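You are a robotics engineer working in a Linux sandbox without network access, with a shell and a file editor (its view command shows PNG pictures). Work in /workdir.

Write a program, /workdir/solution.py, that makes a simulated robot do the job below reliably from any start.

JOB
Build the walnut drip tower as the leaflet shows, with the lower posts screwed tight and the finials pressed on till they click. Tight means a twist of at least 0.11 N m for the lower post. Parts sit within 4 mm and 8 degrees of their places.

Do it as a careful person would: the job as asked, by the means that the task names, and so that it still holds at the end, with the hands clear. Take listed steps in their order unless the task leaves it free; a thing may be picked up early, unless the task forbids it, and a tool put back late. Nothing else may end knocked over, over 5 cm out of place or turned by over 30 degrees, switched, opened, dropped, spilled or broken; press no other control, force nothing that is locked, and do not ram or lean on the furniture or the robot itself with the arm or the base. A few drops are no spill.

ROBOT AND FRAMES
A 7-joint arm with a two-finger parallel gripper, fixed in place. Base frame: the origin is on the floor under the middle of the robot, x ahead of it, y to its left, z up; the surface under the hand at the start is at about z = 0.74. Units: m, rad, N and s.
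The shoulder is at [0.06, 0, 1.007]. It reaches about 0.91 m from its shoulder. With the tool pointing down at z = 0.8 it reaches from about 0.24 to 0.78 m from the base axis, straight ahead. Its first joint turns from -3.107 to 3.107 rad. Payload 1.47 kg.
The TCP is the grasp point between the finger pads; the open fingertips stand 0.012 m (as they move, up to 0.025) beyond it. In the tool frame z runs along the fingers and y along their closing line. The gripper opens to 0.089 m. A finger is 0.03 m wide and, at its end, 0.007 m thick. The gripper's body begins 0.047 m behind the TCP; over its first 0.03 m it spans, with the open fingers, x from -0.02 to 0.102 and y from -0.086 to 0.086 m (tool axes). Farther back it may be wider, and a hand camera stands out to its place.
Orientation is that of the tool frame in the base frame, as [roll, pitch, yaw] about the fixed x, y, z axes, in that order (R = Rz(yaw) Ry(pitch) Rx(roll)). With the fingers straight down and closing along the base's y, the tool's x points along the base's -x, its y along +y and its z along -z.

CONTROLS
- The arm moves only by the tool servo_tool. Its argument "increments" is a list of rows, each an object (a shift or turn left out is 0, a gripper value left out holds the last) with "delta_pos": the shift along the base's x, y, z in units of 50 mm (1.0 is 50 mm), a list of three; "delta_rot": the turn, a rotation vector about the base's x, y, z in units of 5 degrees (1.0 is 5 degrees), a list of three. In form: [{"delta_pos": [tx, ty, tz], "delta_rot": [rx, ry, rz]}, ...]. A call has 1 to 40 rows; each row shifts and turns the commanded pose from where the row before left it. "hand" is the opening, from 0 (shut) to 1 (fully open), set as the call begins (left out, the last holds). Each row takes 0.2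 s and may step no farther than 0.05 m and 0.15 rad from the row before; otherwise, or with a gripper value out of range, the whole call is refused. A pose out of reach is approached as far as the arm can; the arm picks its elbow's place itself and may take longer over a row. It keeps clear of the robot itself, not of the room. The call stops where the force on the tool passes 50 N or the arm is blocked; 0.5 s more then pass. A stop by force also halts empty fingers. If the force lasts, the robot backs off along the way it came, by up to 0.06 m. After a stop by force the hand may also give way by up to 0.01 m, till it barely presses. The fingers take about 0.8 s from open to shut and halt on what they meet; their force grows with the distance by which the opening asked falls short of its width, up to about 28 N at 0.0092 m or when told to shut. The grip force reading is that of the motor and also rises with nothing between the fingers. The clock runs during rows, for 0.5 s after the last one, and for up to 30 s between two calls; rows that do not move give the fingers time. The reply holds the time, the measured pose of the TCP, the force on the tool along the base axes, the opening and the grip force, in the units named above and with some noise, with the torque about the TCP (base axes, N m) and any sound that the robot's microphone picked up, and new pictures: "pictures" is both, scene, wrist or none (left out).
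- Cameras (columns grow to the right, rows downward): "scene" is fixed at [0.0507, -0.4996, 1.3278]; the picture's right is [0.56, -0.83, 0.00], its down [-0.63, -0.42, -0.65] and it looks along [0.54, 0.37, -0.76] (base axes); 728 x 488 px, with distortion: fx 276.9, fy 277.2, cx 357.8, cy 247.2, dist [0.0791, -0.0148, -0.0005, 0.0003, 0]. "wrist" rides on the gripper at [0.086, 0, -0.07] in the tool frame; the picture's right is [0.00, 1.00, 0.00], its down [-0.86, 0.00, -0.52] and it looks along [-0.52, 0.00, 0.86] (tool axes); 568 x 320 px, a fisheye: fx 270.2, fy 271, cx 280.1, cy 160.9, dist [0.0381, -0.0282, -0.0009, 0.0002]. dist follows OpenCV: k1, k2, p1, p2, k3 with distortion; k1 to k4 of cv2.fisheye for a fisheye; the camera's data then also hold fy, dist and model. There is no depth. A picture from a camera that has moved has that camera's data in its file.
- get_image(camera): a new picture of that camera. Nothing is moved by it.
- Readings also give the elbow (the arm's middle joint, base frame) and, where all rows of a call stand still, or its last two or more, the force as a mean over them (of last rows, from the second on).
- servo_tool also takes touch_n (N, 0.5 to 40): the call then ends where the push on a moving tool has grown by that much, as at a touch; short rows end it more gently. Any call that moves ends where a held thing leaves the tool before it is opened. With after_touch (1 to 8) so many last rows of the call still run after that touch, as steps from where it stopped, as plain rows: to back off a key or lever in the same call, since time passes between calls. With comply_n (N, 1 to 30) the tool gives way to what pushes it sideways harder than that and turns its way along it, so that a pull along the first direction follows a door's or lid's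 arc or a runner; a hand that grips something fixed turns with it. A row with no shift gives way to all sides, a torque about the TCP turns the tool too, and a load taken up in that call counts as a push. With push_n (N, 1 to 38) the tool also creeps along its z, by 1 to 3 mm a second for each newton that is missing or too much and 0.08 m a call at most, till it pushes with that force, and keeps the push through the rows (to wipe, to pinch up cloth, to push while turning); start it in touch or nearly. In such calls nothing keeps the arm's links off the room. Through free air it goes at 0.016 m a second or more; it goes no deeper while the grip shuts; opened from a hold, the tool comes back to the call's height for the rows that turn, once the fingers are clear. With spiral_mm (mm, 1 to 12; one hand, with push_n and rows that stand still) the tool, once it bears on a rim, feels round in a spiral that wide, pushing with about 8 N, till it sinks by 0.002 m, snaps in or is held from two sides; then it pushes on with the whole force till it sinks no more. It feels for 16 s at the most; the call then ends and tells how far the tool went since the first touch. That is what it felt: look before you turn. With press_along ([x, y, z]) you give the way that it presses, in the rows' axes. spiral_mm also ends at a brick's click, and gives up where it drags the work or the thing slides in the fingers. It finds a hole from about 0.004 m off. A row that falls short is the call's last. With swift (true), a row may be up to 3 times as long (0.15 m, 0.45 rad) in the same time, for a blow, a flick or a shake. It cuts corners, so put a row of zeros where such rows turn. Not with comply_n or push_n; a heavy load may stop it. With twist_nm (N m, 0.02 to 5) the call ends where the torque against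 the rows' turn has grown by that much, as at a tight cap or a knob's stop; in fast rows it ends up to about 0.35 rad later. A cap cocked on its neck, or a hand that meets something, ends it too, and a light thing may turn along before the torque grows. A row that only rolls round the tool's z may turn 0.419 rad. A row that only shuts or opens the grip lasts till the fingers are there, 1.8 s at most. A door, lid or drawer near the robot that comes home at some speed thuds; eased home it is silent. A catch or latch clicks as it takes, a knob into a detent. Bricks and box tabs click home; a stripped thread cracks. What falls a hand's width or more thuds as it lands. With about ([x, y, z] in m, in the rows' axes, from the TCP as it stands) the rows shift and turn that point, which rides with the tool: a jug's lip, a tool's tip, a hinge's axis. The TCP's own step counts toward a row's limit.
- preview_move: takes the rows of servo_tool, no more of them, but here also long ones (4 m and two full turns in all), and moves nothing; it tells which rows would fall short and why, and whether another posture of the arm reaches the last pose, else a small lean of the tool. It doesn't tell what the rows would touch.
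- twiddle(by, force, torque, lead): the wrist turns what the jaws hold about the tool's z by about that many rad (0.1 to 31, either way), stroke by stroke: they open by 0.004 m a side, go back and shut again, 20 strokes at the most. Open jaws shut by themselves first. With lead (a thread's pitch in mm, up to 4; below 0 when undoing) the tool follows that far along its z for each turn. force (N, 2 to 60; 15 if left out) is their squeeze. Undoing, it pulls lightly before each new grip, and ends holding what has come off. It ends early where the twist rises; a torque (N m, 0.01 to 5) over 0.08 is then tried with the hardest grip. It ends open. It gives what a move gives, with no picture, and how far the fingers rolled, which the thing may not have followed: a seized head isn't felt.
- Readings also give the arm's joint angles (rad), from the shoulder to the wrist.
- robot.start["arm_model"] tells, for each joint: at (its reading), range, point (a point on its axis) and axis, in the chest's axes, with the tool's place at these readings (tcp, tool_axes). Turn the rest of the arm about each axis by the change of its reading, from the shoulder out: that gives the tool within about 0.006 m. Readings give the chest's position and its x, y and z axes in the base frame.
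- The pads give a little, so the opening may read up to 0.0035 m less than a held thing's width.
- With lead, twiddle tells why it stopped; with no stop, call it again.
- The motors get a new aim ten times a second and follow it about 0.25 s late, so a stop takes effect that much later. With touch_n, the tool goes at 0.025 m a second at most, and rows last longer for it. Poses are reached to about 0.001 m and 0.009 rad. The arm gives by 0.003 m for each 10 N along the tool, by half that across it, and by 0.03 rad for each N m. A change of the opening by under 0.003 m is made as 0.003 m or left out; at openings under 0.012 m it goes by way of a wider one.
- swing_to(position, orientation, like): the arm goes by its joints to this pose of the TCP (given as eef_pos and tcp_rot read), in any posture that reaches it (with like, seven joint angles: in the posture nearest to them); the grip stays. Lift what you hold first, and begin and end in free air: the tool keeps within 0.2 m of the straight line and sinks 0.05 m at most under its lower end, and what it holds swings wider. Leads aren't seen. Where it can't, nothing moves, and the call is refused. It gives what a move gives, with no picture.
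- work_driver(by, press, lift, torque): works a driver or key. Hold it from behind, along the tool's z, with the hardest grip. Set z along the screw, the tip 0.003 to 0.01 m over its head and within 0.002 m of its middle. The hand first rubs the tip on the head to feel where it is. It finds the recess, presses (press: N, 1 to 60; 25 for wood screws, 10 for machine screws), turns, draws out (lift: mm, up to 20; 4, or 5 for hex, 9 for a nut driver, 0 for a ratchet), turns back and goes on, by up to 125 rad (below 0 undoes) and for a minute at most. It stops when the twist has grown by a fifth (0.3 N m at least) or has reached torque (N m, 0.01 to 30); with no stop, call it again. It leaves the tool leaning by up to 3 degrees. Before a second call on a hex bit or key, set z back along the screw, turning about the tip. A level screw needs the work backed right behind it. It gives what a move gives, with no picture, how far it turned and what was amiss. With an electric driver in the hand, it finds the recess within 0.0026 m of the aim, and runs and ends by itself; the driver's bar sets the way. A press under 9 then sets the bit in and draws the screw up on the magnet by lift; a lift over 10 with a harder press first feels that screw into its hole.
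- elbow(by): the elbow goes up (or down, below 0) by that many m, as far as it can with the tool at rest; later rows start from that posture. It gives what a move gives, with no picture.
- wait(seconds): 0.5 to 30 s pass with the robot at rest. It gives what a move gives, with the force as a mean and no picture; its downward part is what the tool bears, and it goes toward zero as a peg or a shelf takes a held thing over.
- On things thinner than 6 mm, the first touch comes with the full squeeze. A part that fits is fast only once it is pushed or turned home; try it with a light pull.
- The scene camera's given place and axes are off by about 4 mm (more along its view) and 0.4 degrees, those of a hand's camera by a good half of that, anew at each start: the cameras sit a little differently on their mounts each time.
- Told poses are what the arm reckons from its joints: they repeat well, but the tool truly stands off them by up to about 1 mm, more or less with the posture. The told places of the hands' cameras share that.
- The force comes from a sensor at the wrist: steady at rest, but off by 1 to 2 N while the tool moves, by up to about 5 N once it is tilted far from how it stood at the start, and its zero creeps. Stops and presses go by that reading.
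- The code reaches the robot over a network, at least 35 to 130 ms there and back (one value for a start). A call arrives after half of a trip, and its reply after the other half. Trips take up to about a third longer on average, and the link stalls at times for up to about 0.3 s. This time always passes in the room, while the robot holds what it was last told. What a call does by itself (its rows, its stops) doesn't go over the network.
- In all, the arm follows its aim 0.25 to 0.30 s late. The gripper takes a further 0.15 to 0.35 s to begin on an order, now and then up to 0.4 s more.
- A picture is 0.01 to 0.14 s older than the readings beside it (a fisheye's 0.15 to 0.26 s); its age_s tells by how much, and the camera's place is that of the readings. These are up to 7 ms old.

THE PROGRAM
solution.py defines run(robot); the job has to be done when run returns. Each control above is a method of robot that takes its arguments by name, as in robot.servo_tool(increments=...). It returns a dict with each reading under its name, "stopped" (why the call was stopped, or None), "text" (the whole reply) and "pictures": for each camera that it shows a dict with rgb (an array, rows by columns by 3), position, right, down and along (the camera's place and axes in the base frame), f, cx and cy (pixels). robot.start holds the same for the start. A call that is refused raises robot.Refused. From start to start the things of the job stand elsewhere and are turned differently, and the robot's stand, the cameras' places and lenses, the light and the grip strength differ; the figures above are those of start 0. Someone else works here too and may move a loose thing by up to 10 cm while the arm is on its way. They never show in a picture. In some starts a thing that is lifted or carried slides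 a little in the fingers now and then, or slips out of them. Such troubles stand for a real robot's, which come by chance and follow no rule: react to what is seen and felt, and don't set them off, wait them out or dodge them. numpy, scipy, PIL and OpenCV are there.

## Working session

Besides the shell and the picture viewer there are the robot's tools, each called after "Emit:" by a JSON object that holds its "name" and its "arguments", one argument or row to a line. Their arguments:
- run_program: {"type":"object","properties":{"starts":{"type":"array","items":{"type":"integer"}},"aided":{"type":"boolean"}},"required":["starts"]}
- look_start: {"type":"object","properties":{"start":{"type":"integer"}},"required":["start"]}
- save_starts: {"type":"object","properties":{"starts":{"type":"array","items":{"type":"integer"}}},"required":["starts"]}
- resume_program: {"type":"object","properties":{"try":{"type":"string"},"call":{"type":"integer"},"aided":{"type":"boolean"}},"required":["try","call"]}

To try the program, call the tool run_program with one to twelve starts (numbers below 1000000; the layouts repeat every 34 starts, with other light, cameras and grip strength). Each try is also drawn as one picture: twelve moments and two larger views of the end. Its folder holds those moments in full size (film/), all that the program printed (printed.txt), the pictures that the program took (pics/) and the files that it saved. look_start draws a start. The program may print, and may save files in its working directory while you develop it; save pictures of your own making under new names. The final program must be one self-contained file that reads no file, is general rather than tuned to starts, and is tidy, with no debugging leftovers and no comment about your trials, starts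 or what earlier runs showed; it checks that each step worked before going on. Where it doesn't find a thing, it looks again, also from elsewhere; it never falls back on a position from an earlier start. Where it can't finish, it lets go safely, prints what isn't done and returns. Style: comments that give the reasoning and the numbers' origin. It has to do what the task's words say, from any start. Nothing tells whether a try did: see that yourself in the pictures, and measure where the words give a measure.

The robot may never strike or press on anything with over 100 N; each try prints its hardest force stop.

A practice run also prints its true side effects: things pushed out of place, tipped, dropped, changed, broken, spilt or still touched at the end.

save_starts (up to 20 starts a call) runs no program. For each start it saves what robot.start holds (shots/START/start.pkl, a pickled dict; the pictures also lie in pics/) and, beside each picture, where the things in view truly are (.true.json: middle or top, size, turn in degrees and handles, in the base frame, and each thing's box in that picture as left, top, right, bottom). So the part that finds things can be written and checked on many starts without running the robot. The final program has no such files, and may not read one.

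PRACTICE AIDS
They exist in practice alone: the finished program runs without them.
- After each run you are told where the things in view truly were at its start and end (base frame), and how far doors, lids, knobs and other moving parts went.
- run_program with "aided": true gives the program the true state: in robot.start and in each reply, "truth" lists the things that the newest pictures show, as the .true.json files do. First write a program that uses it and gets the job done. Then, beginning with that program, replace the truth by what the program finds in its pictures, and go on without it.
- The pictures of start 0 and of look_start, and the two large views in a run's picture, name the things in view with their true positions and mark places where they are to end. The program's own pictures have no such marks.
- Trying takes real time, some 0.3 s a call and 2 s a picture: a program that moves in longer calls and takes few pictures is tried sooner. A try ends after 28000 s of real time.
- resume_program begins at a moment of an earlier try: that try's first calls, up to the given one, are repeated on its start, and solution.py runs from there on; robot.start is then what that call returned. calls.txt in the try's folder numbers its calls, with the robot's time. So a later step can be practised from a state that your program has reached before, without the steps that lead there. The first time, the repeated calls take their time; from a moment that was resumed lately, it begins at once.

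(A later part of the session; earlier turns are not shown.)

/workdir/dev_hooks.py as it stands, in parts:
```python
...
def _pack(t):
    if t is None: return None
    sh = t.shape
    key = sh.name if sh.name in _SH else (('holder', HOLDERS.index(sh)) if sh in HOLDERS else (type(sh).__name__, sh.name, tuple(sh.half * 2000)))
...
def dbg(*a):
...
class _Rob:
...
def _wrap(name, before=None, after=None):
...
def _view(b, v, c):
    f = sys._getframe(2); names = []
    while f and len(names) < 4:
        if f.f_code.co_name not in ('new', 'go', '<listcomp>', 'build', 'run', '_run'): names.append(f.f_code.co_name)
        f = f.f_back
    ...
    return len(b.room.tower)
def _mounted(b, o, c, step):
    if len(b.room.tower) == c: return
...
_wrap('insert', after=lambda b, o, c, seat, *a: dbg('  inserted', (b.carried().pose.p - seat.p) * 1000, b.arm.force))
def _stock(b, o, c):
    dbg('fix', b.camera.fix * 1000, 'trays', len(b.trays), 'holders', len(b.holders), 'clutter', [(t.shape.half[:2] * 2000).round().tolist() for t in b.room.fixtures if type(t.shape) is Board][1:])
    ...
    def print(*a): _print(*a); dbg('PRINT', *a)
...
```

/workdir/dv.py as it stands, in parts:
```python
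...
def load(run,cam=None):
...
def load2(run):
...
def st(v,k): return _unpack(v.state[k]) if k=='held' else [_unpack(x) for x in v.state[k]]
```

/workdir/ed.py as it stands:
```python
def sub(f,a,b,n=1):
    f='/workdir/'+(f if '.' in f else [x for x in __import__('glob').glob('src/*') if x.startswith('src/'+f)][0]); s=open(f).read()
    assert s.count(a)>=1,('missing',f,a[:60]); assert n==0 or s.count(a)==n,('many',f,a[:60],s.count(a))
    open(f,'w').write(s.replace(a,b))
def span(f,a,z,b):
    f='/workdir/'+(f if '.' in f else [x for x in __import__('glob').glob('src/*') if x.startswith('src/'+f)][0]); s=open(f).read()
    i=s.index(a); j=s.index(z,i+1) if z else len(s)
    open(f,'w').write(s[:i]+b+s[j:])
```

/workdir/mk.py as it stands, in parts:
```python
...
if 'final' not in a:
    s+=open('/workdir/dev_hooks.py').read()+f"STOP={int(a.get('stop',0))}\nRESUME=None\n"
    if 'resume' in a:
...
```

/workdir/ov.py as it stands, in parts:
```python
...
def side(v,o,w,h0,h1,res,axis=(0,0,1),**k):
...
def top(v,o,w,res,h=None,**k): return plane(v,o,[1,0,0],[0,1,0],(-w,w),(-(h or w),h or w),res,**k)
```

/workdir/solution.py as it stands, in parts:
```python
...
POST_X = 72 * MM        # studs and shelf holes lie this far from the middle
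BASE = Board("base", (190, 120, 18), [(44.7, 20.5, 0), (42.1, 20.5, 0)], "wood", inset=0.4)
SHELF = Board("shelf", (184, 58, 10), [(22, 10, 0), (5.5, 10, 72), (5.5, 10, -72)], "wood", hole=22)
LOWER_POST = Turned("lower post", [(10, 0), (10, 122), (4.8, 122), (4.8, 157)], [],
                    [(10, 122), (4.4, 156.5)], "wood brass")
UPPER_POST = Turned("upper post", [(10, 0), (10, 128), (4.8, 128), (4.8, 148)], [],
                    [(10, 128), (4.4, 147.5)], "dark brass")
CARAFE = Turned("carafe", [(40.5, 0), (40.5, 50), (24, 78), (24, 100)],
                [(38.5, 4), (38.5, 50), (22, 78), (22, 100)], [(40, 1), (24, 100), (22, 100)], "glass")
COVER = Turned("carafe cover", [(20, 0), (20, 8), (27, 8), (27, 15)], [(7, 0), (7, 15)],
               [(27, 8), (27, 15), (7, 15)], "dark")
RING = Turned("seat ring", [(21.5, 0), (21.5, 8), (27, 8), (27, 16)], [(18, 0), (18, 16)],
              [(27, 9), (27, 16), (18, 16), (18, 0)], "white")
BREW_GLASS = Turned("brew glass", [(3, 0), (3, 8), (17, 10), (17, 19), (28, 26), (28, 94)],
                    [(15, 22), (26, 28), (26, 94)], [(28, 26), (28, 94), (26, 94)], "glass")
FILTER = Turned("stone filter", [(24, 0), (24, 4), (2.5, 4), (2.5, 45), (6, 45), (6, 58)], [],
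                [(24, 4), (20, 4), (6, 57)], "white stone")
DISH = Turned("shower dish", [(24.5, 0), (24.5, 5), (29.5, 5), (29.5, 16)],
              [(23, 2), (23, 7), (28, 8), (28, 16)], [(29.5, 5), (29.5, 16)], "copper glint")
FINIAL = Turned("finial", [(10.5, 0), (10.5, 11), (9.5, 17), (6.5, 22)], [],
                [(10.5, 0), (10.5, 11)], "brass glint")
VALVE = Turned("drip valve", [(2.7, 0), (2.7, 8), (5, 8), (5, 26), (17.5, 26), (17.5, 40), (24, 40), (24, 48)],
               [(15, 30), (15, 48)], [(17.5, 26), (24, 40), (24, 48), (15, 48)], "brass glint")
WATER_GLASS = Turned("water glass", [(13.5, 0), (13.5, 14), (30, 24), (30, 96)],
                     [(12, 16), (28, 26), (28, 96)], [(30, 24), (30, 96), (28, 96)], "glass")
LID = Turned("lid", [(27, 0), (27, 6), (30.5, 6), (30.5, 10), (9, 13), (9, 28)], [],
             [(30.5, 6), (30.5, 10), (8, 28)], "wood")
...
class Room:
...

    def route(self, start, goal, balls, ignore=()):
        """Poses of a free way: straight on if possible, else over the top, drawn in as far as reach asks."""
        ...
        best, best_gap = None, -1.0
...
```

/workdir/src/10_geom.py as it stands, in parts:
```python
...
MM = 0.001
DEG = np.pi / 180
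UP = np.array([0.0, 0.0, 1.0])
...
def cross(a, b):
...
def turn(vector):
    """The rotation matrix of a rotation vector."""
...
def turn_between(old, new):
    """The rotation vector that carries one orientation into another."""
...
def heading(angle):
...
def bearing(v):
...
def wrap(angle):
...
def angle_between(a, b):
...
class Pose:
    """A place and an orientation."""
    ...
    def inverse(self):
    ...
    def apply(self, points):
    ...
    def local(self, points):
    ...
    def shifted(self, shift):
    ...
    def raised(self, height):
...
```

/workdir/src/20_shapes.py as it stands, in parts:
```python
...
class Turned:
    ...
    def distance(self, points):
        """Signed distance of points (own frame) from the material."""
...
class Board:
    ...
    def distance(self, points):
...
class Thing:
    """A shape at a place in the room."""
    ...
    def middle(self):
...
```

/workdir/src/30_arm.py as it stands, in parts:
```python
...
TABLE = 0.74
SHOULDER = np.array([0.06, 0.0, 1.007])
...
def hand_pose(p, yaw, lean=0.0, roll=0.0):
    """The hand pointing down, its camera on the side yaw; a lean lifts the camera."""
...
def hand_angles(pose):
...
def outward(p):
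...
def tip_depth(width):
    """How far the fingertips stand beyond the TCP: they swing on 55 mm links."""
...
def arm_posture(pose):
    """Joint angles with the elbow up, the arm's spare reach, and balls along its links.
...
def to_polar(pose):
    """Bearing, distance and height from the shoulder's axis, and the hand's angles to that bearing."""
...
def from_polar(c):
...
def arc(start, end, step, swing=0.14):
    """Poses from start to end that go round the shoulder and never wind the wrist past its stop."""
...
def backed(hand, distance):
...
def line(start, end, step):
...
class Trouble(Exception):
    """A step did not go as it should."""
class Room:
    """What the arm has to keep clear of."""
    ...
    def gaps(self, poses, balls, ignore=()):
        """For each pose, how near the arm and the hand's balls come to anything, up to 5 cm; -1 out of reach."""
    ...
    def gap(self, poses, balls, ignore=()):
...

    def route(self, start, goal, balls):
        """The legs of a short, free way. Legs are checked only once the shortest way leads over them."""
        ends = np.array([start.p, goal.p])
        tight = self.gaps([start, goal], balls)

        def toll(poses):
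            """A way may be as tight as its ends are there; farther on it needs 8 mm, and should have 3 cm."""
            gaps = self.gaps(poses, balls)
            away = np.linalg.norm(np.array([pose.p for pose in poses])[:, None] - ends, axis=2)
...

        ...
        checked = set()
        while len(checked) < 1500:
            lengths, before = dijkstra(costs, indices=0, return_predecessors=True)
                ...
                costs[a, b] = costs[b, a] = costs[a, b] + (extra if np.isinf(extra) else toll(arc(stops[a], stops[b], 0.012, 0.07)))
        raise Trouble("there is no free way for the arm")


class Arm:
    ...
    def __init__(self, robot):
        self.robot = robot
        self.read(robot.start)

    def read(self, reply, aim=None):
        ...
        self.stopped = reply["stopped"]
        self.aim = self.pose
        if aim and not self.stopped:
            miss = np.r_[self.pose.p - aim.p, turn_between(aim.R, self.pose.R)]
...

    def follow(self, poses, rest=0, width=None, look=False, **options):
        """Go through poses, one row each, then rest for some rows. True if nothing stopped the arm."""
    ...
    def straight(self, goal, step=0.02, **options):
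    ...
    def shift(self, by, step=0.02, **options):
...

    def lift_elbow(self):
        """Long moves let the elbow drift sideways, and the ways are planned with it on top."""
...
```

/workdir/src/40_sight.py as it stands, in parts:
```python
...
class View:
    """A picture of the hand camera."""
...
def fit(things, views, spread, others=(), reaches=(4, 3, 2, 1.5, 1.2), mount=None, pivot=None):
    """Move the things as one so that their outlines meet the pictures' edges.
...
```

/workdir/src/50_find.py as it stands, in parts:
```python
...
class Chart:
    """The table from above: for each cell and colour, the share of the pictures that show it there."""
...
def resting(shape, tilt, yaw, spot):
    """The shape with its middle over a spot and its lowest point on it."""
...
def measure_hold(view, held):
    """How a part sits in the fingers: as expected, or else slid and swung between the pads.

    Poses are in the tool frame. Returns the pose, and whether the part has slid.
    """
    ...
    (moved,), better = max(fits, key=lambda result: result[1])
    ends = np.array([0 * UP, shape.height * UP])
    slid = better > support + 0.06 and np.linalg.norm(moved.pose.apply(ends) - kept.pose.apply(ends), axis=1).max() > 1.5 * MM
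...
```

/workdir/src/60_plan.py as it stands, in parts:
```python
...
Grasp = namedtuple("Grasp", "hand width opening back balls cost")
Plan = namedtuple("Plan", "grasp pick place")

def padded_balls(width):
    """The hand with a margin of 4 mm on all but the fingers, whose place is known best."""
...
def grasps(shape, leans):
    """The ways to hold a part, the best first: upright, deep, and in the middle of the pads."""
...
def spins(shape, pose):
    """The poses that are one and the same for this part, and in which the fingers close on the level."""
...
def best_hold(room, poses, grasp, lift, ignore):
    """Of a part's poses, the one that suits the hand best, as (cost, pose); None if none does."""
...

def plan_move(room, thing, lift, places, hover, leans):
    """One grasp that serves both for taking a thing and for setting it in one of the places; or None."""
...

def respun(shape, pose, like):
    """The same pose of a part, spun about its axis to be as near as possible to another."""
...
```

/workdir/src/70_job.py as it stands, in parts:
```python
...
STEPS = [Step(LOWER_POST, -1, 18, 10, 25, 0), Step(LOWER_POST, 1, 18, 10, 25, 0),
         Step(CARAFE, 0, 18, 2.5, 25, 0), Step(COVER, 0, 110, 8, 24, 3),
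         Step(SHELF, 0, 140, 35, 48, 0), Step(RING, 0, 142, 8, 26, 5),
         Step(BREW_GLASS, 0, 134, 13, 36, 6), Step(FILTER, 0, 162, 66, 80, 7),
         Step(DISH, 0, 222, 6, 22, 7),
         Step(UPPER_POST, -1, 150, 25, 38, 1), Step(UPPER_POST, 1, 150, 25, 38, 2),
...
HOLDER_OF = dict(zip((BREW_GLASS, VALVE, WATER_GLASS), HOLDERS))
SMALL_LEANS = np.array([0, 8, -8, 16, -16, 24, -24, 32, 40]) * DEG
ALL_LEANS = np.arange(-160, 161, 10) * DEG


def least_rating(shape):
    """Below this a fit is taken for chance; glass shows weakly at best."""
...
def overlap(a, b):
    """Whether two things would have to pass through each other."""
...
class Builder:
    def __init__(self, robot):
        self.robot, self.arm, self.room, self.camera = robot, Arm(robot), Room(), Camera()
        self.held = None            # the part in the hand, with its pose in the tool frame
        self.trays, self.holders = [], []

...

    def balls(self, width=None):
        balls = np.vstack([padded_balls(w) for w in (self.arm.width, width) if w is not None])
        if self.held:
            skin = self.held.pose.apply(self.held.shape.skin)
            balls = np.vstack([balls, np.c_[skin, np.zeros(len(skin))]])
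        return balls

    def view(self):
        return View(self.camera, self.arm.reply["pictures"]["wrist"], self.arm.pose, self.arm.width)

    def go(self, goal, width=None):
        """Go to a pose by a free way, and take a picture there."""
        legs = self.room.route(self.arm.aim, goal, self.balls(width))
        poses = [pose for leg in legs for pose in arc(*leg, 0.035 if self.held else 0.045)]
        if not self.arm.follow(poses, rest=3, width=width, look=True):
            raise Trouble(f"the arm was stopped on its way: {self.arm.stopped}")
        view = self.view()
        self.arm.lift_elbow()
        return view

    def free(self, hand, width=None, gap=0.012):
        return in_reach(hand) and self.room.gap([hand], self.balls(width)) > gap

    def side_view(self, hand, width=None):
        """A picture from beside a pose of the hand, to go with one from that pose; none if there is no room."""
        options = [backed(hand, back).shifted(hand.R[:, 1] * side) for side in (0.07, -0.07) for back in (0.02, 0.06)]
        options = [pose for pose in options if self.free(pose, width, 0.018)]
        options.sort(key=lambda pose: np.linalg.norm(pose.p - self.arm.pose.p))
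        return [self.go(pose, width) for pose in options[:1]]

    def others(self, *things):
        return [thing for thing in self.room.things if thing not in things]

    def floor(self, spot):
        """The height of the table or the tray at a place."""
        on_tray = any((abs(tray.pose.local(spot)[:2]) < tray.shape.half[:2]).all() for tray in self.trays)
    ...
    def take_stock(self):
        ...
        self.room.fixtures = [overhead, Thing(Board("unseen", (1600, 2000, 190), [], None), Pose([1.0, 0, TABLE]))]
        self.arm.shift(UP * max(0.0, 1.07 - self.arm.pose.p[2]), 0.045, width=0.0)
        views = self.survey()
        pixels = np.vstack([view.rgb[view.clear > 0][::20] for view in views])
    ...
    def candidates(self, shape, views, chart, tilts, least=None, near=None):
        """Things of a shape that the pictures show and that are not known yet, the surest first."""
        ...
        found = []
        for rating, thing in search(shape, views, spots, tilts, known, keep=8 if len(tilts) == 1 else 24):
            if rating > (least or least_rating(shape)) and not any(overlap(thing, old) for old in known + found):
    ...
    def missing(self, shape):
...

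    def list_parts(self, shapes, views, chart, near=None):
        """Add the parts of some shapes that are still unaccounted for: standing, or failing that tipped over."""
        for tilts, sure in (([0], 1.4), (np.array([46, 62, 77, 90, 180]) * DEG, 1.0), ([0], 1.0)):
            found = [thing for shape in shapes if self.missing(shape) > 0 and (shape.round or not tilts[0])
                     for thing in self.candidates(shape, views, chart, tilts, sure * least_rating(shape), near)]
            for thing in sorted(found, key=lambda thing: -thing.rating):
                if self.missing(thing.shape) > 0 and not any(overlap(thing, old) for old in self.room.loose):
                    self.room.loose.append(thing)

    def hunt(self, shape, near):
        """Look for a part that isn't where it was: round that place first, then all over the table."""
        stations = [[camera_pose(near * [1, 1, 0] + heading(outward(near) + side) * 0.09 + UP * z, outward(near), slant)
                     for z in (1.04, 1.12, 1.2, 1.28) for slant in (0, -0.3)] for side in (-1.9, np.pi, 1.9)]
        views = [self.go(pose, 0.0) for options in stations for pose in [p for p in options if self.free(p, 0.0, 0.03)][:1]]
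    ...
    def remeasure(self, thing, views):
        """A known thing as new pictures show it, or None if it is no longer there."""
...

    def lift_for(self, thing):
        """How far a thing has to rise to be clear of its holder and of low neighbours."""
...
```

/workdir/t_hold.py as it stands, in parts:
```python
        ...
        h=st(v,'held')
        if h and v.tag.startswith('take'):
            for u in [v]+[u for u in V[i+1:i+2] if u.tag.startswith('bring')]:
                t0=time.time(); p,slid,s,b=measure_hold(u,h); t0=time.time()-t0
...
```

View /workdir/v/a.png

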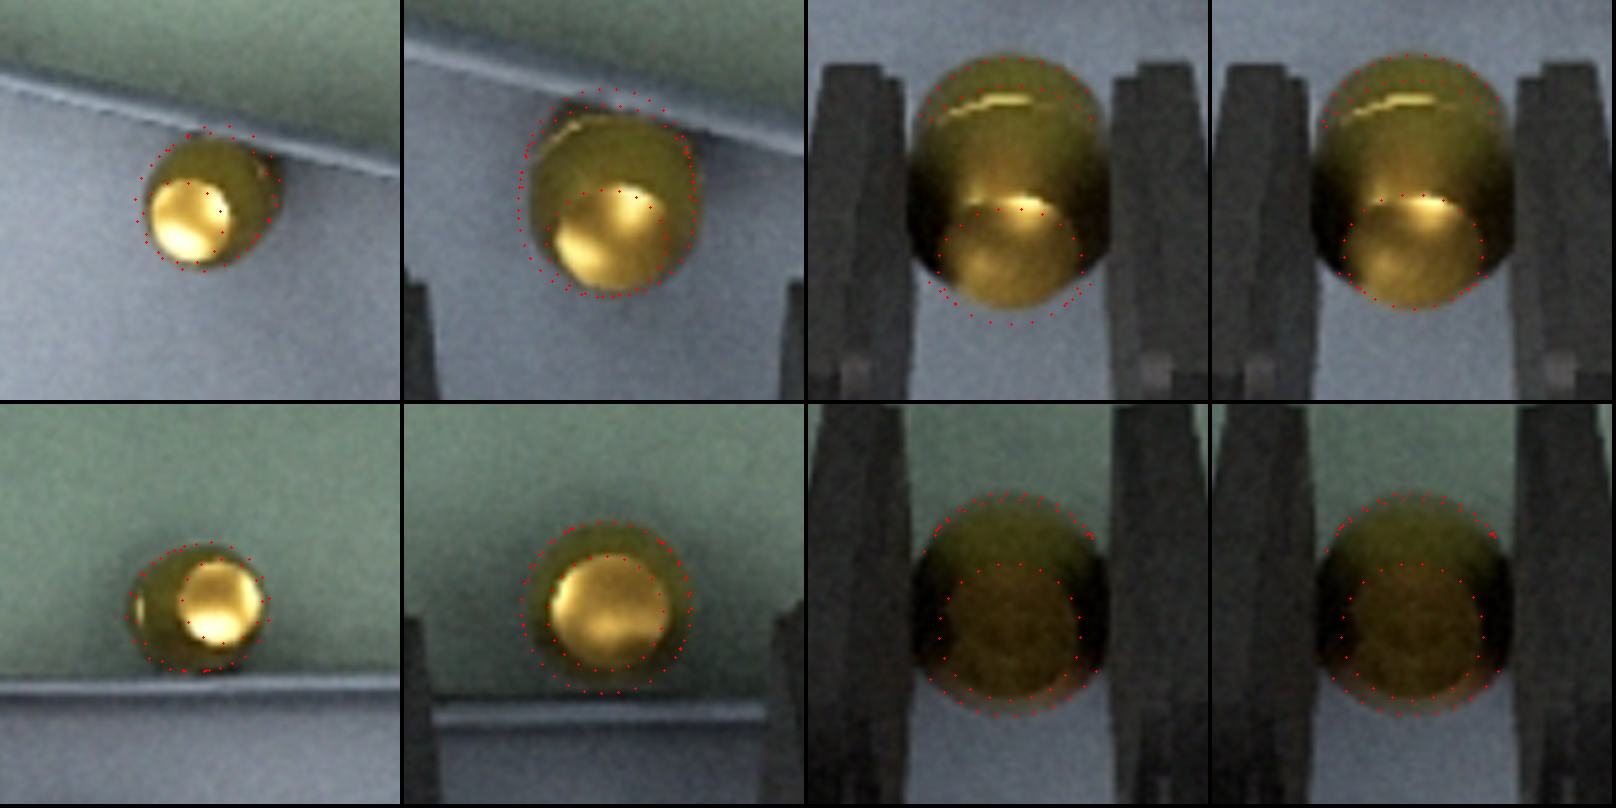

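```bash
cd /workdir && cp -r src src_v1 && python3 - <<'E'
from ed import *
sub('30','tight = self.gaps([start, goal], balls)','tight = np.maximum(self.gaps([start, goal], balls), -0.004)')
sub('30','''    def route(self, start, goal, balls):''','''    def route(self, start, goal, balls, ignore=()):''')
sub('30','self.gaps([start, goal], balls)','self.gaps([start, goal], balls, ignore)')
sub('30','gaps = self.gaps(poses, balls)','gaps = self.gaps(poses, balls, ignore)')
sub('30','while len(checked) < 1500','while len(checked) < 2500')
sub('30','''        raise Trouble("there is no free way for the arm")
''','''        return None
''')
sub('30','"""The legs of a short, free way. Legs','"""The legs of a short, free way, or None. Legs')
sub('30','''        self.robot = robot
        self.read''','''        self.robot, self.heard = robot, ""
        self.read''')
sub('30','''        self.aim = self.pose
''','''        self.heard += "".join(row for row in reply["text"].splitlines() if row.startswith("heard"))
        self.aim = self.pose
''')
sub('30','''    def lift_elbow(self):''','''    def unwind(self, pose):
        """Go to a pose by the joints, into the posture with which the ways are planned."""
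        orientation = Rotation.from_matrix(pose.R).as_euler("xyz")
        self.read(self.robot.swing_to(position=pose.p.tolist(), orientation=orientation.tolist(),
                                      like=arm_posture(pose)[0].tolist()))

    def lift_elbow(self):''')
span('50','''    ends = np.array([0 * UP''',None,'''    # One picture hardly tells a shift along its line of sight, so sideways creep needs clear proof.
    motion = moved.pose @ expected.pose.inverse()
    creep = abs((motion.apply(pinch.p) - pinch.p) @ cross(down, across))
    ends = np.array([0 * UP, shape.height * UP])
    slid = (better > support + 0.01 + 30 * creep
            and np.linalg.norm(moved.pose.apply(ends) - kept.pose.apply(ends), axis=1).max() > 1.5 * MM)
    return hand.inverse() @ (moved if slid else kept).pose, slid, max(support, better)
''')
sub('50','Returns the pose, and whether the part has slid.','Returns the pose, whether the part has slid, and how well it fits.')
span('60','def plan_move(','def respun(','''def skin_balls(thing):
    skin = thing.pose.apply(thing.shape.skin)
    return np.c_[skin, np.zeros(len(skin))]


def plan_move(room, thing, lift, places, hover, leans):
    """One grasp that serves both for taking a thing and for setting it in one of the places; or None."""
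    best, dead_ends = Plan(None, None, None, np.inf), 0
    for grasp in grasps(thing.shape, leans):
        if grasp.cost + 0.3 >= best.cost or dead_ends > 5:
            break
        pick = best_hold(room, spins(thing.shape, thing.pose), grasp, lift, [thing])
        place = pick and best_hold(room, places, grasp, hover, [thing])
        if place and grasp.cost + pick[0] + place[0] < best.cost:
            laden = np.vstack([padded_balls(grasp.width), skin_balls(Thing(thing.shape, grasp.hand.inverse()))])
            if room.route(pick[1].raised(lift) @ grasp.hand, place[1].raised(hover) @ grasp.hand, laden, [thing]):
                best = Plan(thing, grasp, pick[1], grasp.cost + pick[0] + place[0])
            else:
                dead_ends += 1
    return best if best.thing else None


''')
sub('60','Plan = namedtuple("Plan", "grasp pick place")','Plan = namedtuple("Plan", "thing grasp pick cost")')

sub('70','''SMALL_LEANS =''','''# The tilts, in degrees, at which a part that has fallen over comes to rest.
RESTING_TILTS = {LOWER_POST: (90,), UPPER_POST: (90,), CARAFE: (90, 120, 180), COVER: (15, 180), SHELF: (),
                 RING: (15, 180), BREW_GLASS: (46, 62, 77, 90, 180), FILTER: (108,), DISH: (15, 180),
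                 FINIAL: (90, 180), VALVE: (62, 77, 90, 180), WATER_GLASS: (46, 62, 77, 90, 180), LID: (15, 145)}
SMALL_LEANS =''')
sub('70','''        self.held = None            # the part in the hand, with its pose in the tool frame
''','''        self.held = None            # the part in the hand, with its pose in the tool frame as last seen
        self.grasp = None           # how it was taken, or how it has sat since it last slid
''')
span('70','    def balls(self','    def free(self','''    def balls(self, width=None):
        balls = [padded_balls(w) for w in (self.arm.width, width) if w is not None]
        return np.vstack(balls + ([skin_balls(self.held)] if self.held else []))

    def view(self):
        return View(self.camera, self.arm.reply["pictures"]["wrist"], self.arm.pose, self.arm.width)

    def move(self, poses, **options):
        """Follow poses, watching the part in the hand. True if nothing stopped the arm."""
        through = self.arm.follow(poses, **options)
        if self.held and not through:
            # Fingers that have lost their part need a moment to shut.
            self.arm.read(self.robot.wait(seconds=0.5))
        if self.held and self.arm.width < self.grasp.width - 4 * MM:
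            lost, self.held = self.carried(), None
            raise Lost(f"the {lost.shape.name} has slipped out of the fingers", lost)
        return through

    def feel(self, goal, force=5, step=0.003):
        """Go straight and slowly toward a pose, until something is touched. True if nothing was."""
        return self.move(line(self.arm.aim, goal, step), touch_n=force)

    def go(self, goal, width=None):
        """Go to a pose by a free way, and take a picture there."""
        legs = self.room.route(self.arm.aim, goal, self.balls(width))
        if not legs:
            raise Trouble("there is no free way for the arm")
        poses = [pose for leg in legs for pose in arc(*leg, 0.035 if self.held else 0.045)]
        if not self.move(poses, rest=3, width=width, look=True):
            raise Trouble("the arm was stopped on its way")
        view = self.view()
        self.arm.lift_elbow()
        return view

''')
sub('70','''        self.arm.shift(UP * max(0.0, 1.07 - self.arm.pose.p[2]), 0.045, width=0.0)
''','''        self.arm.shift(UP * max(0.0, 1.10 - self.arm.pose.p[2]), 0.045, width=0.0)
        self.arm.unwind(from_polar([outward(self.arm.pose.p), 0.36, 1.12, 0, 0.2, 0]))
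''')
span('70','    def list_parts(','    def hunt(','''    def list_parts(self, shapes, views, chart, near=None):
        """Add the parts of some shapes that are still unaccounted for: standing, or failing that tipped over."""
        for tipped, sure in ((False, 1.4), (True, 1.0), (False, 1.0)):
            found = []
            for shape in shapes:
                tilts = np.array(RESTING_TILTS[shape] if tipped else [0]) * DEG
                if self.missing(shape) > 0 and len(tilts):
                    found += self.candidates(shape, views, chart, tilts, sure * least_rating(shape), near)
            for thing in sorted(found, key=lambda thing: -thing.rating):
                if self.missing(thing.shape) > 0 and not any(overlap(thing, old) for old in self.room.loose):
                    self.room.loose.append(thing)

''')
sub('70','keep=8 if len(tilts) == 1 else 24','keep=24 if tilts[0] else 8')
span('70','    def lift_for(',None,'''    def grounded(self, thing, views):
        """A thing that stands on the table or a tray is known better by that than by the pictures."""
        floor = self.floor(thing.middle)
        if thing.pose.tilt > 3 * DEG or abs(thing.pose.p[2] - floor) > 4 * MM:
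            return thing
        upright = Thing(thing.shape, Pose([*thing.middle[:2], floor], turn(UP * thing.pose.yaw)))
        return fit([upright], views, [0.002, 0.002, 0.0003, 0.004, 0.004, 0.02], self.others(thing))[0][0]

    def lift_for(self, thing):
        """How far a thing has to rise to be clear of its holder and of low neighbours."""
        return 0.055 if thing.shape is VALVE else 0.035

    def grip(self, plan):
        """Look at a loose thing from close by, and close the fingers on it."""
        thing, grasp, shape = plan.thing, plan.grasp, plan.thing.shape
        approach = backed(plan.pick @ grasp.hand, grasp.back)
        views = self.side_view(approach, grasp.opening) + [self.go(approach, grasp.opening)]
        seen = self.remeasure(thing, views)
        self.room.loose.remove(thing)
        if not seen or not self.remeasure(seen, views[-1:]):
            raise Lost(f"the {shape.name} isn't where it was", thing)
        seen = self.grounded(seen, views)
        hand = respun(shape, seen.pose, plan.pick) @ grasp.hand
        if self.room.gap([hand], grasp.balls) < -0.5 * MM:
            self.room.loose.append(seen)
            raise Trouble(f"the {shape.name} needs another grasp")
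        self.arm.straight(backed(hand, grasp.back - 0.005), rest=1)
        if self.feel(backed(hand, 0.006), 6, 0.005):
            self.feel(hand, 6)
        if np.linalg.norm(self.arm.pose.p - hand.p) < 3 * MM:
            self.arm.grip(0.0)
        self.grasp = grasp
        if abs(self.arm.width - grasp.width) > 3 * MM:
            self.let_go()
            raise Lost(f"the fingers have missed the {shape.name}", seen)
        # The pads centre and straighten the part along their closing line.
        self.held = Thing(shape, grasp.hand.inverse().shifted((hand.p - self.arm.pose.p) @ hand.R * [1, 0, 1]))
        self.grasp = grasp._replace(hand=self.held.pose.inverse())

    def take(self, plan):
        self.grip(plan)
        self.check_hold(self.rise(self.lift_for(plan.thing)))

    def rise(self, height):
        """Go straight up, and take a picture there."""
        if not self.move(line(self.arm.aim, self.arm.aim.raised(height), 0.012), rest=3, look=True):
            raise Trouble("the arm was stopped as it rose")
        return self.view()

    def carried(self):
        return Thing(self.held.shape, self.arm.pose @ self.held.pose)

    def check_hold(self, view):
        """Measure how the part sits in the fingers. True if it has slid."""
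        pose, slid, self.support = measure_hold(view, Thing(self.held.shape, self.grasp.hand.inverse()))
        self.held = Thing(self.held.shape, pose)
        if slid:
            self.grasp = self.grasp._replace(hand=pose.inverse())
        return slid

    def let_go(self):
        """Open the fingers and draw the hand back, with a picture from there."""
        self.held = None
        self.arm.grip(self.grasp.opening)
        self.arm.straight(backed(self.arm.aim, self.grasp.back), 0.015, rest=3, look=True)
        return self.view()

    # ---- setting a part down

    def carry(self, places, hover, grasp):
        """Carry the held part to just over the place that suits the hand best; returns the picture from there."""
        for _ in range(3):
            best = best_hold(self.room, places, self.grasp, hover, []) or best_hold(self.room, places, grasp, hover, [])
            if not best:
                break
            view = self.go(best[1].raised(hover) @ self.held.pose.inverse())
            # After a small slide, lining up will do.
            self.check_hold(view)
            if angle_between(self.carried().pose.axis, best[1].axis) < 4 * DEG:
                return best[1], view
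        raise Trouble(f"the {self.held.shape.name} sits too askew in the fingers")

    def insert(self, seat, entry, slack, push, tries):
        """Lower the held part onto its seat; where it lands on the rim, try again a little to each side.

        It is seated once it stands less than slack too high. Returns whether it is.
        """
        over = respun(self.held.shape, seat, self.carried().pose).raised(entry + 2.5 * MM) @ self.held.pose.inverse()
        # The readings of these short steps steady the aim.
        if not all(self.feel(over.raised(height), step=0.005) for height in (0.006, 0.004, 0.002, 0)):
            return False
        around = [heading(a + r) * r * MM for r in (0.9, 1.8, 2.7) for a in np.arange(0, 6.2, 1.05 / r ** 0.5)]
        for aside in around[:tries]:
            self.feel(self.arm.aim.raised(-entry - 4.5 * MM), push)
            if self.carried().pose.p[2] < seat.p[2] + slack:
                return True
            self.move(line(self.arm.aim, self.arm.aim.raised(max(over.p[2] - self.arm.aim.p[2], 0)), 0.004), rest=1)
            if not self.feel(over.shifted(aside)):
                break
        return False

    def set_in(self, locate, entry, slack, push, hover, view):
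        """Insert the held part where locate finds its seat in a picture; if it won't go, look again and try longer."""
        for tries in (1, 7, 24):
            seat = locate(view)
            if self.insert(seat, entry, slack, push, tries):
                return
            view = self.rise(max(seat.p[2] + hover - self.carried().pose.p[2], 0.012))
            self.check_hold(view)
        raise Trouble(f"the {self.held.shape.name} doesn't go into its place")

    def free_spots(self, ignore=None):
        """A few places well within reach that have the most room round them; a tray's rim stops what rolls."""
        inner = cv2.erode(self.top.astype(np.uint8), np.ones((41, 41), np.uint8))[::5, ::5] > 0
        spots = np.array([[*point[:2], self.floor(point)] for point in Chart([]).points[::5, ::5][inner]])
        room = np.min([other.distance(spots + UP * 0.012) for other in self.others(ignore, *self.trays)], 0)
        rims = np.min([abs((abs(tray.pose.local(spots)[:, :2]) - tray.shape.half[:2]).max(1)) for tray in self.trays]
                      + [room], 0)
        merit = (np.minimum(room, 0.1) - 2 * np.maximum(0.06 - rims, 0) + 0.02 * (spots[:, 2] > TABLE)
                 - 0.2 * abs(np.linalg.norm((spots - SHOULDER)[:, :2], axis=1) - 0.5))
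        chosen = []
        for spot in spots[np.argsort(-merit)]:
            if len(chosen) < 3 and all(np.linalg.norm(spot - old) > 0.08 for old in chosen):
                chosen.append(spot)
        return chosen

    def rests(self, shape, ignore=None):
        """Sets of poses in which a part may be left on a free spot: standing if it can stand, else lying."""
        spots = self.free_spots(ignore)
        for tilt in np.array({VALVE: (61, 80, 95, 105), BREW_GLASS: (90,)}.get(shape, (0, 90))) * DEG:
            yaws = np.arange(0, 6.2, 30 * DEG) if tilt or not shape.round else [0]
            yield [pose for spot in spots for yaw in yaws for pose in spins(shape, resting(shape, tilt, yaw, spot).pose)]

    def set_down(self, places):
        """Leave the held part at one of some free places, and see how it has settled."""
        shape = self.held.shape
        place, _ = self.carry(places, 0.025, self.grasp)
        self.feel(self.arm.aim.raised(-0.035), 4)
        self.let_go()
        self.room.loose.append(Thing(shape, place))
        if place.tilt > 8 * DEG:
            self.rise(0.04)
            raise Lost(f"the {shape.name} was laid down to be taken anew", self.room.loose.pop())

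    def put_aside(self, thing):
        for places in self.rests(thing.shape, thing):
            plan = plan_move(self.room, thing, self.lift_for(thing), places, 0.025, ALL_LEANS)
            if plan:
                self.take(plan)
                self.set_down(places)
                return
        raise Trouble(f"the {thing.shape.name} can't be reached")

    def put_in_holder(self, thing):
        """Stand a glass or the valve in its holder, if that can be done with one grasp."""
        shape = thing.shape
        holder = next((holder for holder in self.holders if holder.shape is HOLDER_OF.get(shape)), None)
        if not holder:
            return False
        holder = Thing(holder.shape, Pose([*holder.middle[:2], self.floor(holder.middle)]))
        places, hover = spins(shape, holder.pose), holder.shape.height + 0.014
        plan = plan_move(self.room, thing, self.lift_for(thing), places, hover, ALL_LEANS)
        if not plan:
            return False

        def locate(view):
            return fit([holder], [view], [0.002, 0.002, 0, 0, 0, 0], [self.carried()], (6, 4, 3, 2))[0][0].pose

        self.take(plan)
        self.set_in(locate, 0.013, 0.005, 5, hover, self.carry(places, hover, plan.grasp)[1])
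        self.room.loose.append(self.carried())
        self.let_go()
        return True

    def free_hand(self):
        """Get rid of the held part without harm: on a free spot, or at worst gently right where the hand is."""
        shape = self.held.shape
        for places in self.rests(shape):
            if self.held and best_hold(self.room, places, self.grasp, 0.025, []):
                self.set_down(places)
        if self.held:
            self.feel(self.arm.aim.raised(TABLE - self.arm.aim.p[2]), 4, 0.005)
            left = self.carried()
            self.let_go()
            raise Lost(f"the {shape.name} was left where it was", left)

    # ---- building

    def seat(self, step):
        """Where a step's part belongs, going by how its mate really stands."""
        base, mate = self.room.tower[0], self.room.tower[step.mate]
        pose = base.pose @ Pose([step.side * POST_X, 0, step.seat * MM])
        if step.mate:
            pose.p[:2] = mate.pose.apply(UP * mate.shape.height)[:2]
        elif step.shape is SHELF:
            left, right = [t.pose.apply(UP * t.shape.height) for t in self.room.tower
                           if t.shape in (LOWER_POST, UPPER_POST)][-2:]
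            pose = Pose([*(left + right)[:2] / 2, pose.p[2]], turn(UP * bearing(right - left)))
        return pose

    def refit_tower(self, views):
        """Bring the tower in line with pictures. Near parts count most, as they show largest."""
        others = self.room.loose + ([self.carried()] if self.held else [])
        solid = [thing for thing in self.room.tower if thing.shape.colour != "glass"]
        moved, support = fit(solid, views, [0.002, 0.002, 0, 0, 0, 0.02], others, (6, 4, 3, 2, 1.5))
        motion = moved[0].pose @ solid[0].pose.inverse()
        self.room.tower = [Thing(thing.shape, motion @ thing.pose) for thing in self.room.tower]
        return support

    def screw_down(self):
        """Turn a lower post until its twist rises to 0.15 N m, a third more than is asked."""
        post = self.carried()
        if self.held.pose.tilt < np.pi - 2 * DEG or np.linalg.norm(self.held.middle - UPRIGHT_POST.middle) > 4 * MM:
            # The wrist turns about the tool's axis, so a leaning or slipped hold has to be changed first.
            self.let_go()
            self.room.loose.append(post)
            plan = plan_move(self.room, post, 0.01, spins(LOWER_POST, post.pose), 0.01, [0])
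            if not plan:
                raise Trouble("the lower post is out of reach for the upright hand")
            self.grip(plan)
        for _ in range(4):
            self.arm.read(self.robot.twiddle(by=30, force=20, torque=0.15, lead=1.0))
            if "torque asked" in self.arm.reply["text"]:
                return
        self.room.loose.append(post)
        self.let_go()
        raise Trouble("the lower post doesn't tighten")

    def press_home(self, finial):
        """Press a finial on with the shut fingertips, as the pads would slide on it, until it clicks."""
        for lean in SMALL_LEANS:
            press = hand_pose(UP * FINIAL.height, 0, lean)
            press = Grasp(backed(press, tip_depth(0)), 0, 0, 0.02, padded_balls(0), 0)
            best = best_hold(self.room, spins(FINIAL, finial.pose), press, 0.02, [finial])
            if best:
                break
        else:
            raise Trouble("the finial is out of reach for pressing")
        over = best[1].raised(0.02) @ press.hand
        self.go(over, 0.0)
        # A push fit takes 35 N at most, and the arm gives by 3 mm for each 10 N.
        for force in (25, 38, 40):
            if "snap" not in self.arm.heard:
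                self.feel(over.raised(-0.035), force, 0.002)
                self.arm.straight(over, 0.01)
        if "snap" not in self.arm.heard:
            raise Trouble("the finial doesn't click")

    def inspect(self, step, view):
        """See that the part just set stands in its place, and add it to the tower."""
        shape = step.shape
        self.room.tower.append(Thing(shape, self.seat(step)))
        views = [view] + self.side_view(self.arm.pose)
        self.refit_tower(views)
        expected = self.room.tower.pop()
        seen = self.remeasure(expected, views)
        # The seat leaves the part a millimetre of play, and the carafe's ring a little more.
        play = (2 if shape is CARAFE else 0.7) * MM
        placed, _ = fit([expected], views, [play, play, 0.0003, 0.008, 0.008, 0.01], self.others(), (5, 4, 3, 2, 1.5))
        self.room.tower += placed

    def mount(self, step):
        """Fetch a step's part and set it in its place, or at least bring it where that can be done."""
        shape, hover = step.shape, step.hover * MM
        if not any(thing.shape is shape for thing in self.room.loose):
            self.hunt(shape, self.room.tower[0].middle)
        parts = [thing for thing in self.room.loose if thing.shape is shape]
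        if not parts:
            raise Trouble(f"no {shape.name} is to be seen")
        if parts[0].pose.tilt > 8 * DEG and self.put_in_holder(parts[0]):
            return
        places = spins(shape, self.seat(step))
        plans = [plan_move(self.room, thing, self.lift_for(thing), places, hover,
                           ALL_LEANS[abs(ALL_LEANS) < 1.3] if thing.pose.tilt > 8 * DEG else SMALL_LEANS) for thing in parts]
        if not any(plans):
            self.put_aside(parts[0])
            return
        plan = min(filter(None, plans), key=lambda plan: plan.cost)

        def locate(view):
            self.refit_tower([view])
            return self.seat(step)

        self.take(plan)
        self.arm.heard = ""
        # A lower post or a finial stands 3 mm high until it is screwed or pressed home.
        slack, push = (6.5, 8) if shape in (LOWER_POST, FINIAL) else (np.clip(0.6 * step.entry, 3, 5), 5)
        self.set_in(locate, step.entry * MM, slack * MM, push, hover, self.carry(places, hover, plan.grasp)[1])
        if shape is LOWER_POST:
            self.screw_down()
        self.inspect(step, self.let_go())
        if shape is FINIAL:
            self.press_home(self.room.tower[-1])

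    def clear_base(self):
        """Take away whatever leans on the base or stands in the tower's way."""
        for thing in list(self.room.loose):
            skin = self.room.tower[0].pose.local(thing.pose.apply(thing.shape.skin))
            if (abs(skin[:, :2]) < BASE.half[:2]).all(1).any():
                if not self.put_in_holder(thing):
                    self.put_aside(thing)
                return True
        return False

    def build(self):
        self.take_stock()
        setbacks, lost = 0, None
        while len(self.room.tower) <= len(STEPS):
            done = len(self.room.tower)
            try:
                if self.held:
                    self.free_hand()
                elif lost:
                    thing, lost = lost, None
                    self.hunt(thing.shape, thing.middle)
                elif not self.clear_base():
                    self.mount(STEPS[done - 1])
            except Trouble as trouble:
                print(f"Step {done}: {trouble}.")
                lost = getattr(trouble, "thing", lost)
            setbacks = 0 if len(self.room.tower) > done else setbacks + 1
            if setbacks > 14:
                raise Trouble(f"the {STEPS[done - 1].shape.name} could not be set in place")
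        self.go(from_polar([outward(self.arm.pose.p), 0.3, 1.22, 0, 0, 0]))


class Lost(Trouble):
    """A part is not where it was thought to be."""

    def __init__(self, message, thing):
        super().__init__(message)
        self.thing = thing


def run(robot):
    builder = Builder(robot)
    try:
        builder.build()
    except Trouble as trouble:
        print("Not finished:", trouble)
''')
sub('70','''ALL_LEANS = np.arange(-160, 161, 10) * DEG
''','''ALL_LEANS = np.arange(-160, 161, 10) * DEG
UPRIGHT_POST = Thing(LOWER_POST, next(grasps(LOWER_POST, [0])).hand.inverse())     # as the hand holds it for screwing
''')
span('dev_hooks.py','def _mounted','def _stock','''def _truth(b, t):
    """error of a believed thing against the truth (mm), if aided"""
    key = {'lower post': 'lower post', 'upper post': 'upper post', 'carafe': 'drip carafe', 'lid': 'tower lid'}.get(t.shape.name, t.shape.name)
    c = [u for u in b.arm.reply.get('truth') or [] if key in u['name']]
    if not c: return ''
    u = min(c, key=lambda u: np.linalg.norm(u['centre'] - t.middle)); e = (t.middle - u['centre']) * 1000
    return f"err {e} truetilt {u['tilt']}" if np.linalg.norm(e) < 40 else ''
def _mounted(b, o, c, step, *a):
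    t = b.room.tower[-1]; rel = b.room.tower[0].pose.local(t.middle) * 1000 - [step.side * 72, 0, step.seat + t.shape.height * 500]
    dbg('placed', step.shape.name, rel, 'tilt', round(t.pose.tilt / DEG, 1), _truth(b, t))
_wrap('mount', _mount)
_wrap('inspect', after=_mounted)
_wrap('hunt', lambda b, s, near: dbg('hunt', s.name, near * 1000), lambda b, o, c, s, near: dbg('  found', [f"{t.middle * 1000} tilt {t.pose.tilt / DEG:.0f} r {getattr(t, 'rating', None) or 0:.2f}" for t in b.room.loose if t.shape is s]))
_wrap('grip', lambda b, plan: dbg('plan', plan.thing.shape.name, 'pick', np.array(hand_angles(plan.pick @ plan.grasp.hand)) / DEG, 'cost', round(plan.grasp.cost, 2), round(plan.cost, 2), 'at', plan.thing.middle * 1000, 'tilt', round(plan.thing.pose.tilt / DEG)))
_wrap('remeasure', after=lambda b, o, c, t, v: dbg('  remeasure', t.shape.name, len(v), o and f'{(o.middle - t.middle) * 1000} tilt {o.pose.tilt / DEG:.1f} r {o.rating:.2f} z {o.pose.p[2] * 1000:.1f}'))
_wrap('grounded', after=lambda b, o, c, t, v: dbg('  grounded', (o.middle - t.middle) * 1000, _truth(b, o)))
_wrap('check_hold', lambda b, *a: b.grasp.hand.inverse(), lambda b, o, c, *a: dbg('  SLID' if o else '  hold', (b.held.pose.p - c.p) * 1000, turn_between(c.R, b.held.pose.R) / DEG, 'support', round(b.support, 2), 'w', b.arm.width, _truth(b, b.carried())))
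_wrap('refit_tower', lambda b, v: b.room.tower[0], lambda b, o, c, v: dbg('  refit', (b.room.tower[0].pose.p - c.pose.p) * 1000, round(wrap(b.room.tower[0].pose.yaw - c.pose.yaw) / DEG, 2), 'support', o and round(o, 2), _truth(b, b.room.tower[0])))
_wrap('insert', after=lambda b, o, c, seat, *a: dbg('  inserted' if o else '  NOT IN', (b.carried().pose.p - seat.p) * 1000, b.arm.force, np.array(hand_angles(b.arm.pose)) / DEG))
''')
sub('dev_hooks.py',"'<listcomp>', 'build'","'<listcomp>', 'rise', 'carry', 'build'")
E
sed -i "s/v.tag.startswith('take')/v.tag.startswith('take<')/; s/u.tag.startswith('bring')/u.tag.startswith(('bring','mount'))/" refine.py t_hold.py
cat > t_route.py <<'E'
exec(open('ov.py').read())
for run in sys.argv[1:]:
    cam,V=load2(run); v=V[-1]
    room=Room(); room.fixtures,room.loose,room.tower=(st(v,k) for k in ('fixtures','loose','tower'))
    held=st(v,'held'); balls=padded_balls(v.width)
    if held: balls=np.vstack([balls,skin_balls(held)])
    goal=hand_pose([*room.tower[0].pose.p[:2],max(0.95,room.tower[-1].middle[2]+.1)],outward(room.tower[0].pose.p))
    t0=time.time(); legs=room.route(v.hand,goal,balls); print(run,time.time()-t0,room.gaps([v.hand,goal],balls),to_polar(v.hand),[to_polar(l[1]) for l in legs or []])
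E
python3 t_route.py 011_start13 014_start6 011_start6 && python3 mk.py && python3 - <<'E'
import pickle,glob,numpy as np
np.set_printoptions(precision=2,suppress=True,linewidth=200)
Q=np.array([pickle.load(open(f,'rb'))['joint angles'] for f in glob.glob('/workdir/shots/*/start.pkl')]); print(Q.min(0),Q.max(0))
s=pickle.load(open('/workdir/shots/0/start.pkl','rb')); print([j['range'] for j in s['arm_model']['joints']] if isinstance(s['arm_model'],dict) and 'joints' in s['arm_model'] else s['arm_model']); print(s.keys())
E
```

```text
011_start13 3.45196795463562 [0.03 0.04] [1.19 0.71 0.91 0.12 0.14 0.  ] [array([1.19, 0.71, 0.95, 0.12, 0.14, 0.  ]), array([ 0.63,  0.45,  1.01,  0.  , -0.  ,  0.  ]), array([ 0.63,  0.61,  0.95,  0.  , -0.  ,  0.  ])]
014_start6 0.3505682945251465 [0.02 0.05] [ 1.08  0.45  0.79 -2.65  1.07  0.  ] [array([ 1.08,  0.45,  0.94, -2.65,  1.07,  0.  ]), array([ 0.59,  0.57,  1.13,  0.  , -0.  ,  0.  ])]
011_start6 0.0073089599609375 [0.05 0.05] [ 0.36  0.48  1.02 -0.18  0.55  0.  ] [array([ 0.59,  0.57,  0.99,  0.  , -0.  ,  0.  ])]
[-1.65 -0.93 -2.1   1.72 -0.86  1.15 -2.69] [1.72 1.06 1.1  2.38 0.87 1.76 2.73]
{'at': [1.01124, -0.61296, -0.4126, 2.37941, -0.23876, 1.34059, -2.41868], 'range': [[-3.05433, 3.05433], [-2.02458, 2.05949], [-3.05433, 3.05433], [-0.05236, 3.15905], [-3.05433, 3.05433], [-1.65806, 3.10669], [-3.05433, 3.05433]], 'point': [[0.06, 0.0, 0.0], [0.06, 0.0, 0.0], [-0.0295, -0.1429, 0.2397], [0.0092, -0.1207, 0.2673], [0.2843, 0.0975, 0.2626], [0.2843, 0.0975, 0.2626], [0.3413, 0.1479, 0.1657]], 'axis': [[0.0, 0.0, 1.0], [-0.8475, 0.5308, 0.0], [-0.3054, -0.4876, 0.8179], [-0.6023, 0.7642, 0.2307], [0.7302, 0.6442, -0.2277], [-0.6615, 0.7499, 0.0004], [0.0001, 0.0006, -1.0]], 'slides': [False, False, False, False, False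, False, False], 'tcp': [0.3413, 0.1479, 0.0159], 'tool_axes': [[-1.0, 0.0001, -0.0001], [0.0001, 1.0, 0.0006], [0.0001, 0.0006, -1.0]]}
dict_keys(['stopped', 'text', 'time', 'eef_pos', 'tcp_rot', 'wrist_force', 'ft_torque', 'gripper_width', 'grip_force', 'joint angles', 'elbow', 'chest position', 'chest axes', 'pictures', 'arm_model'])
```

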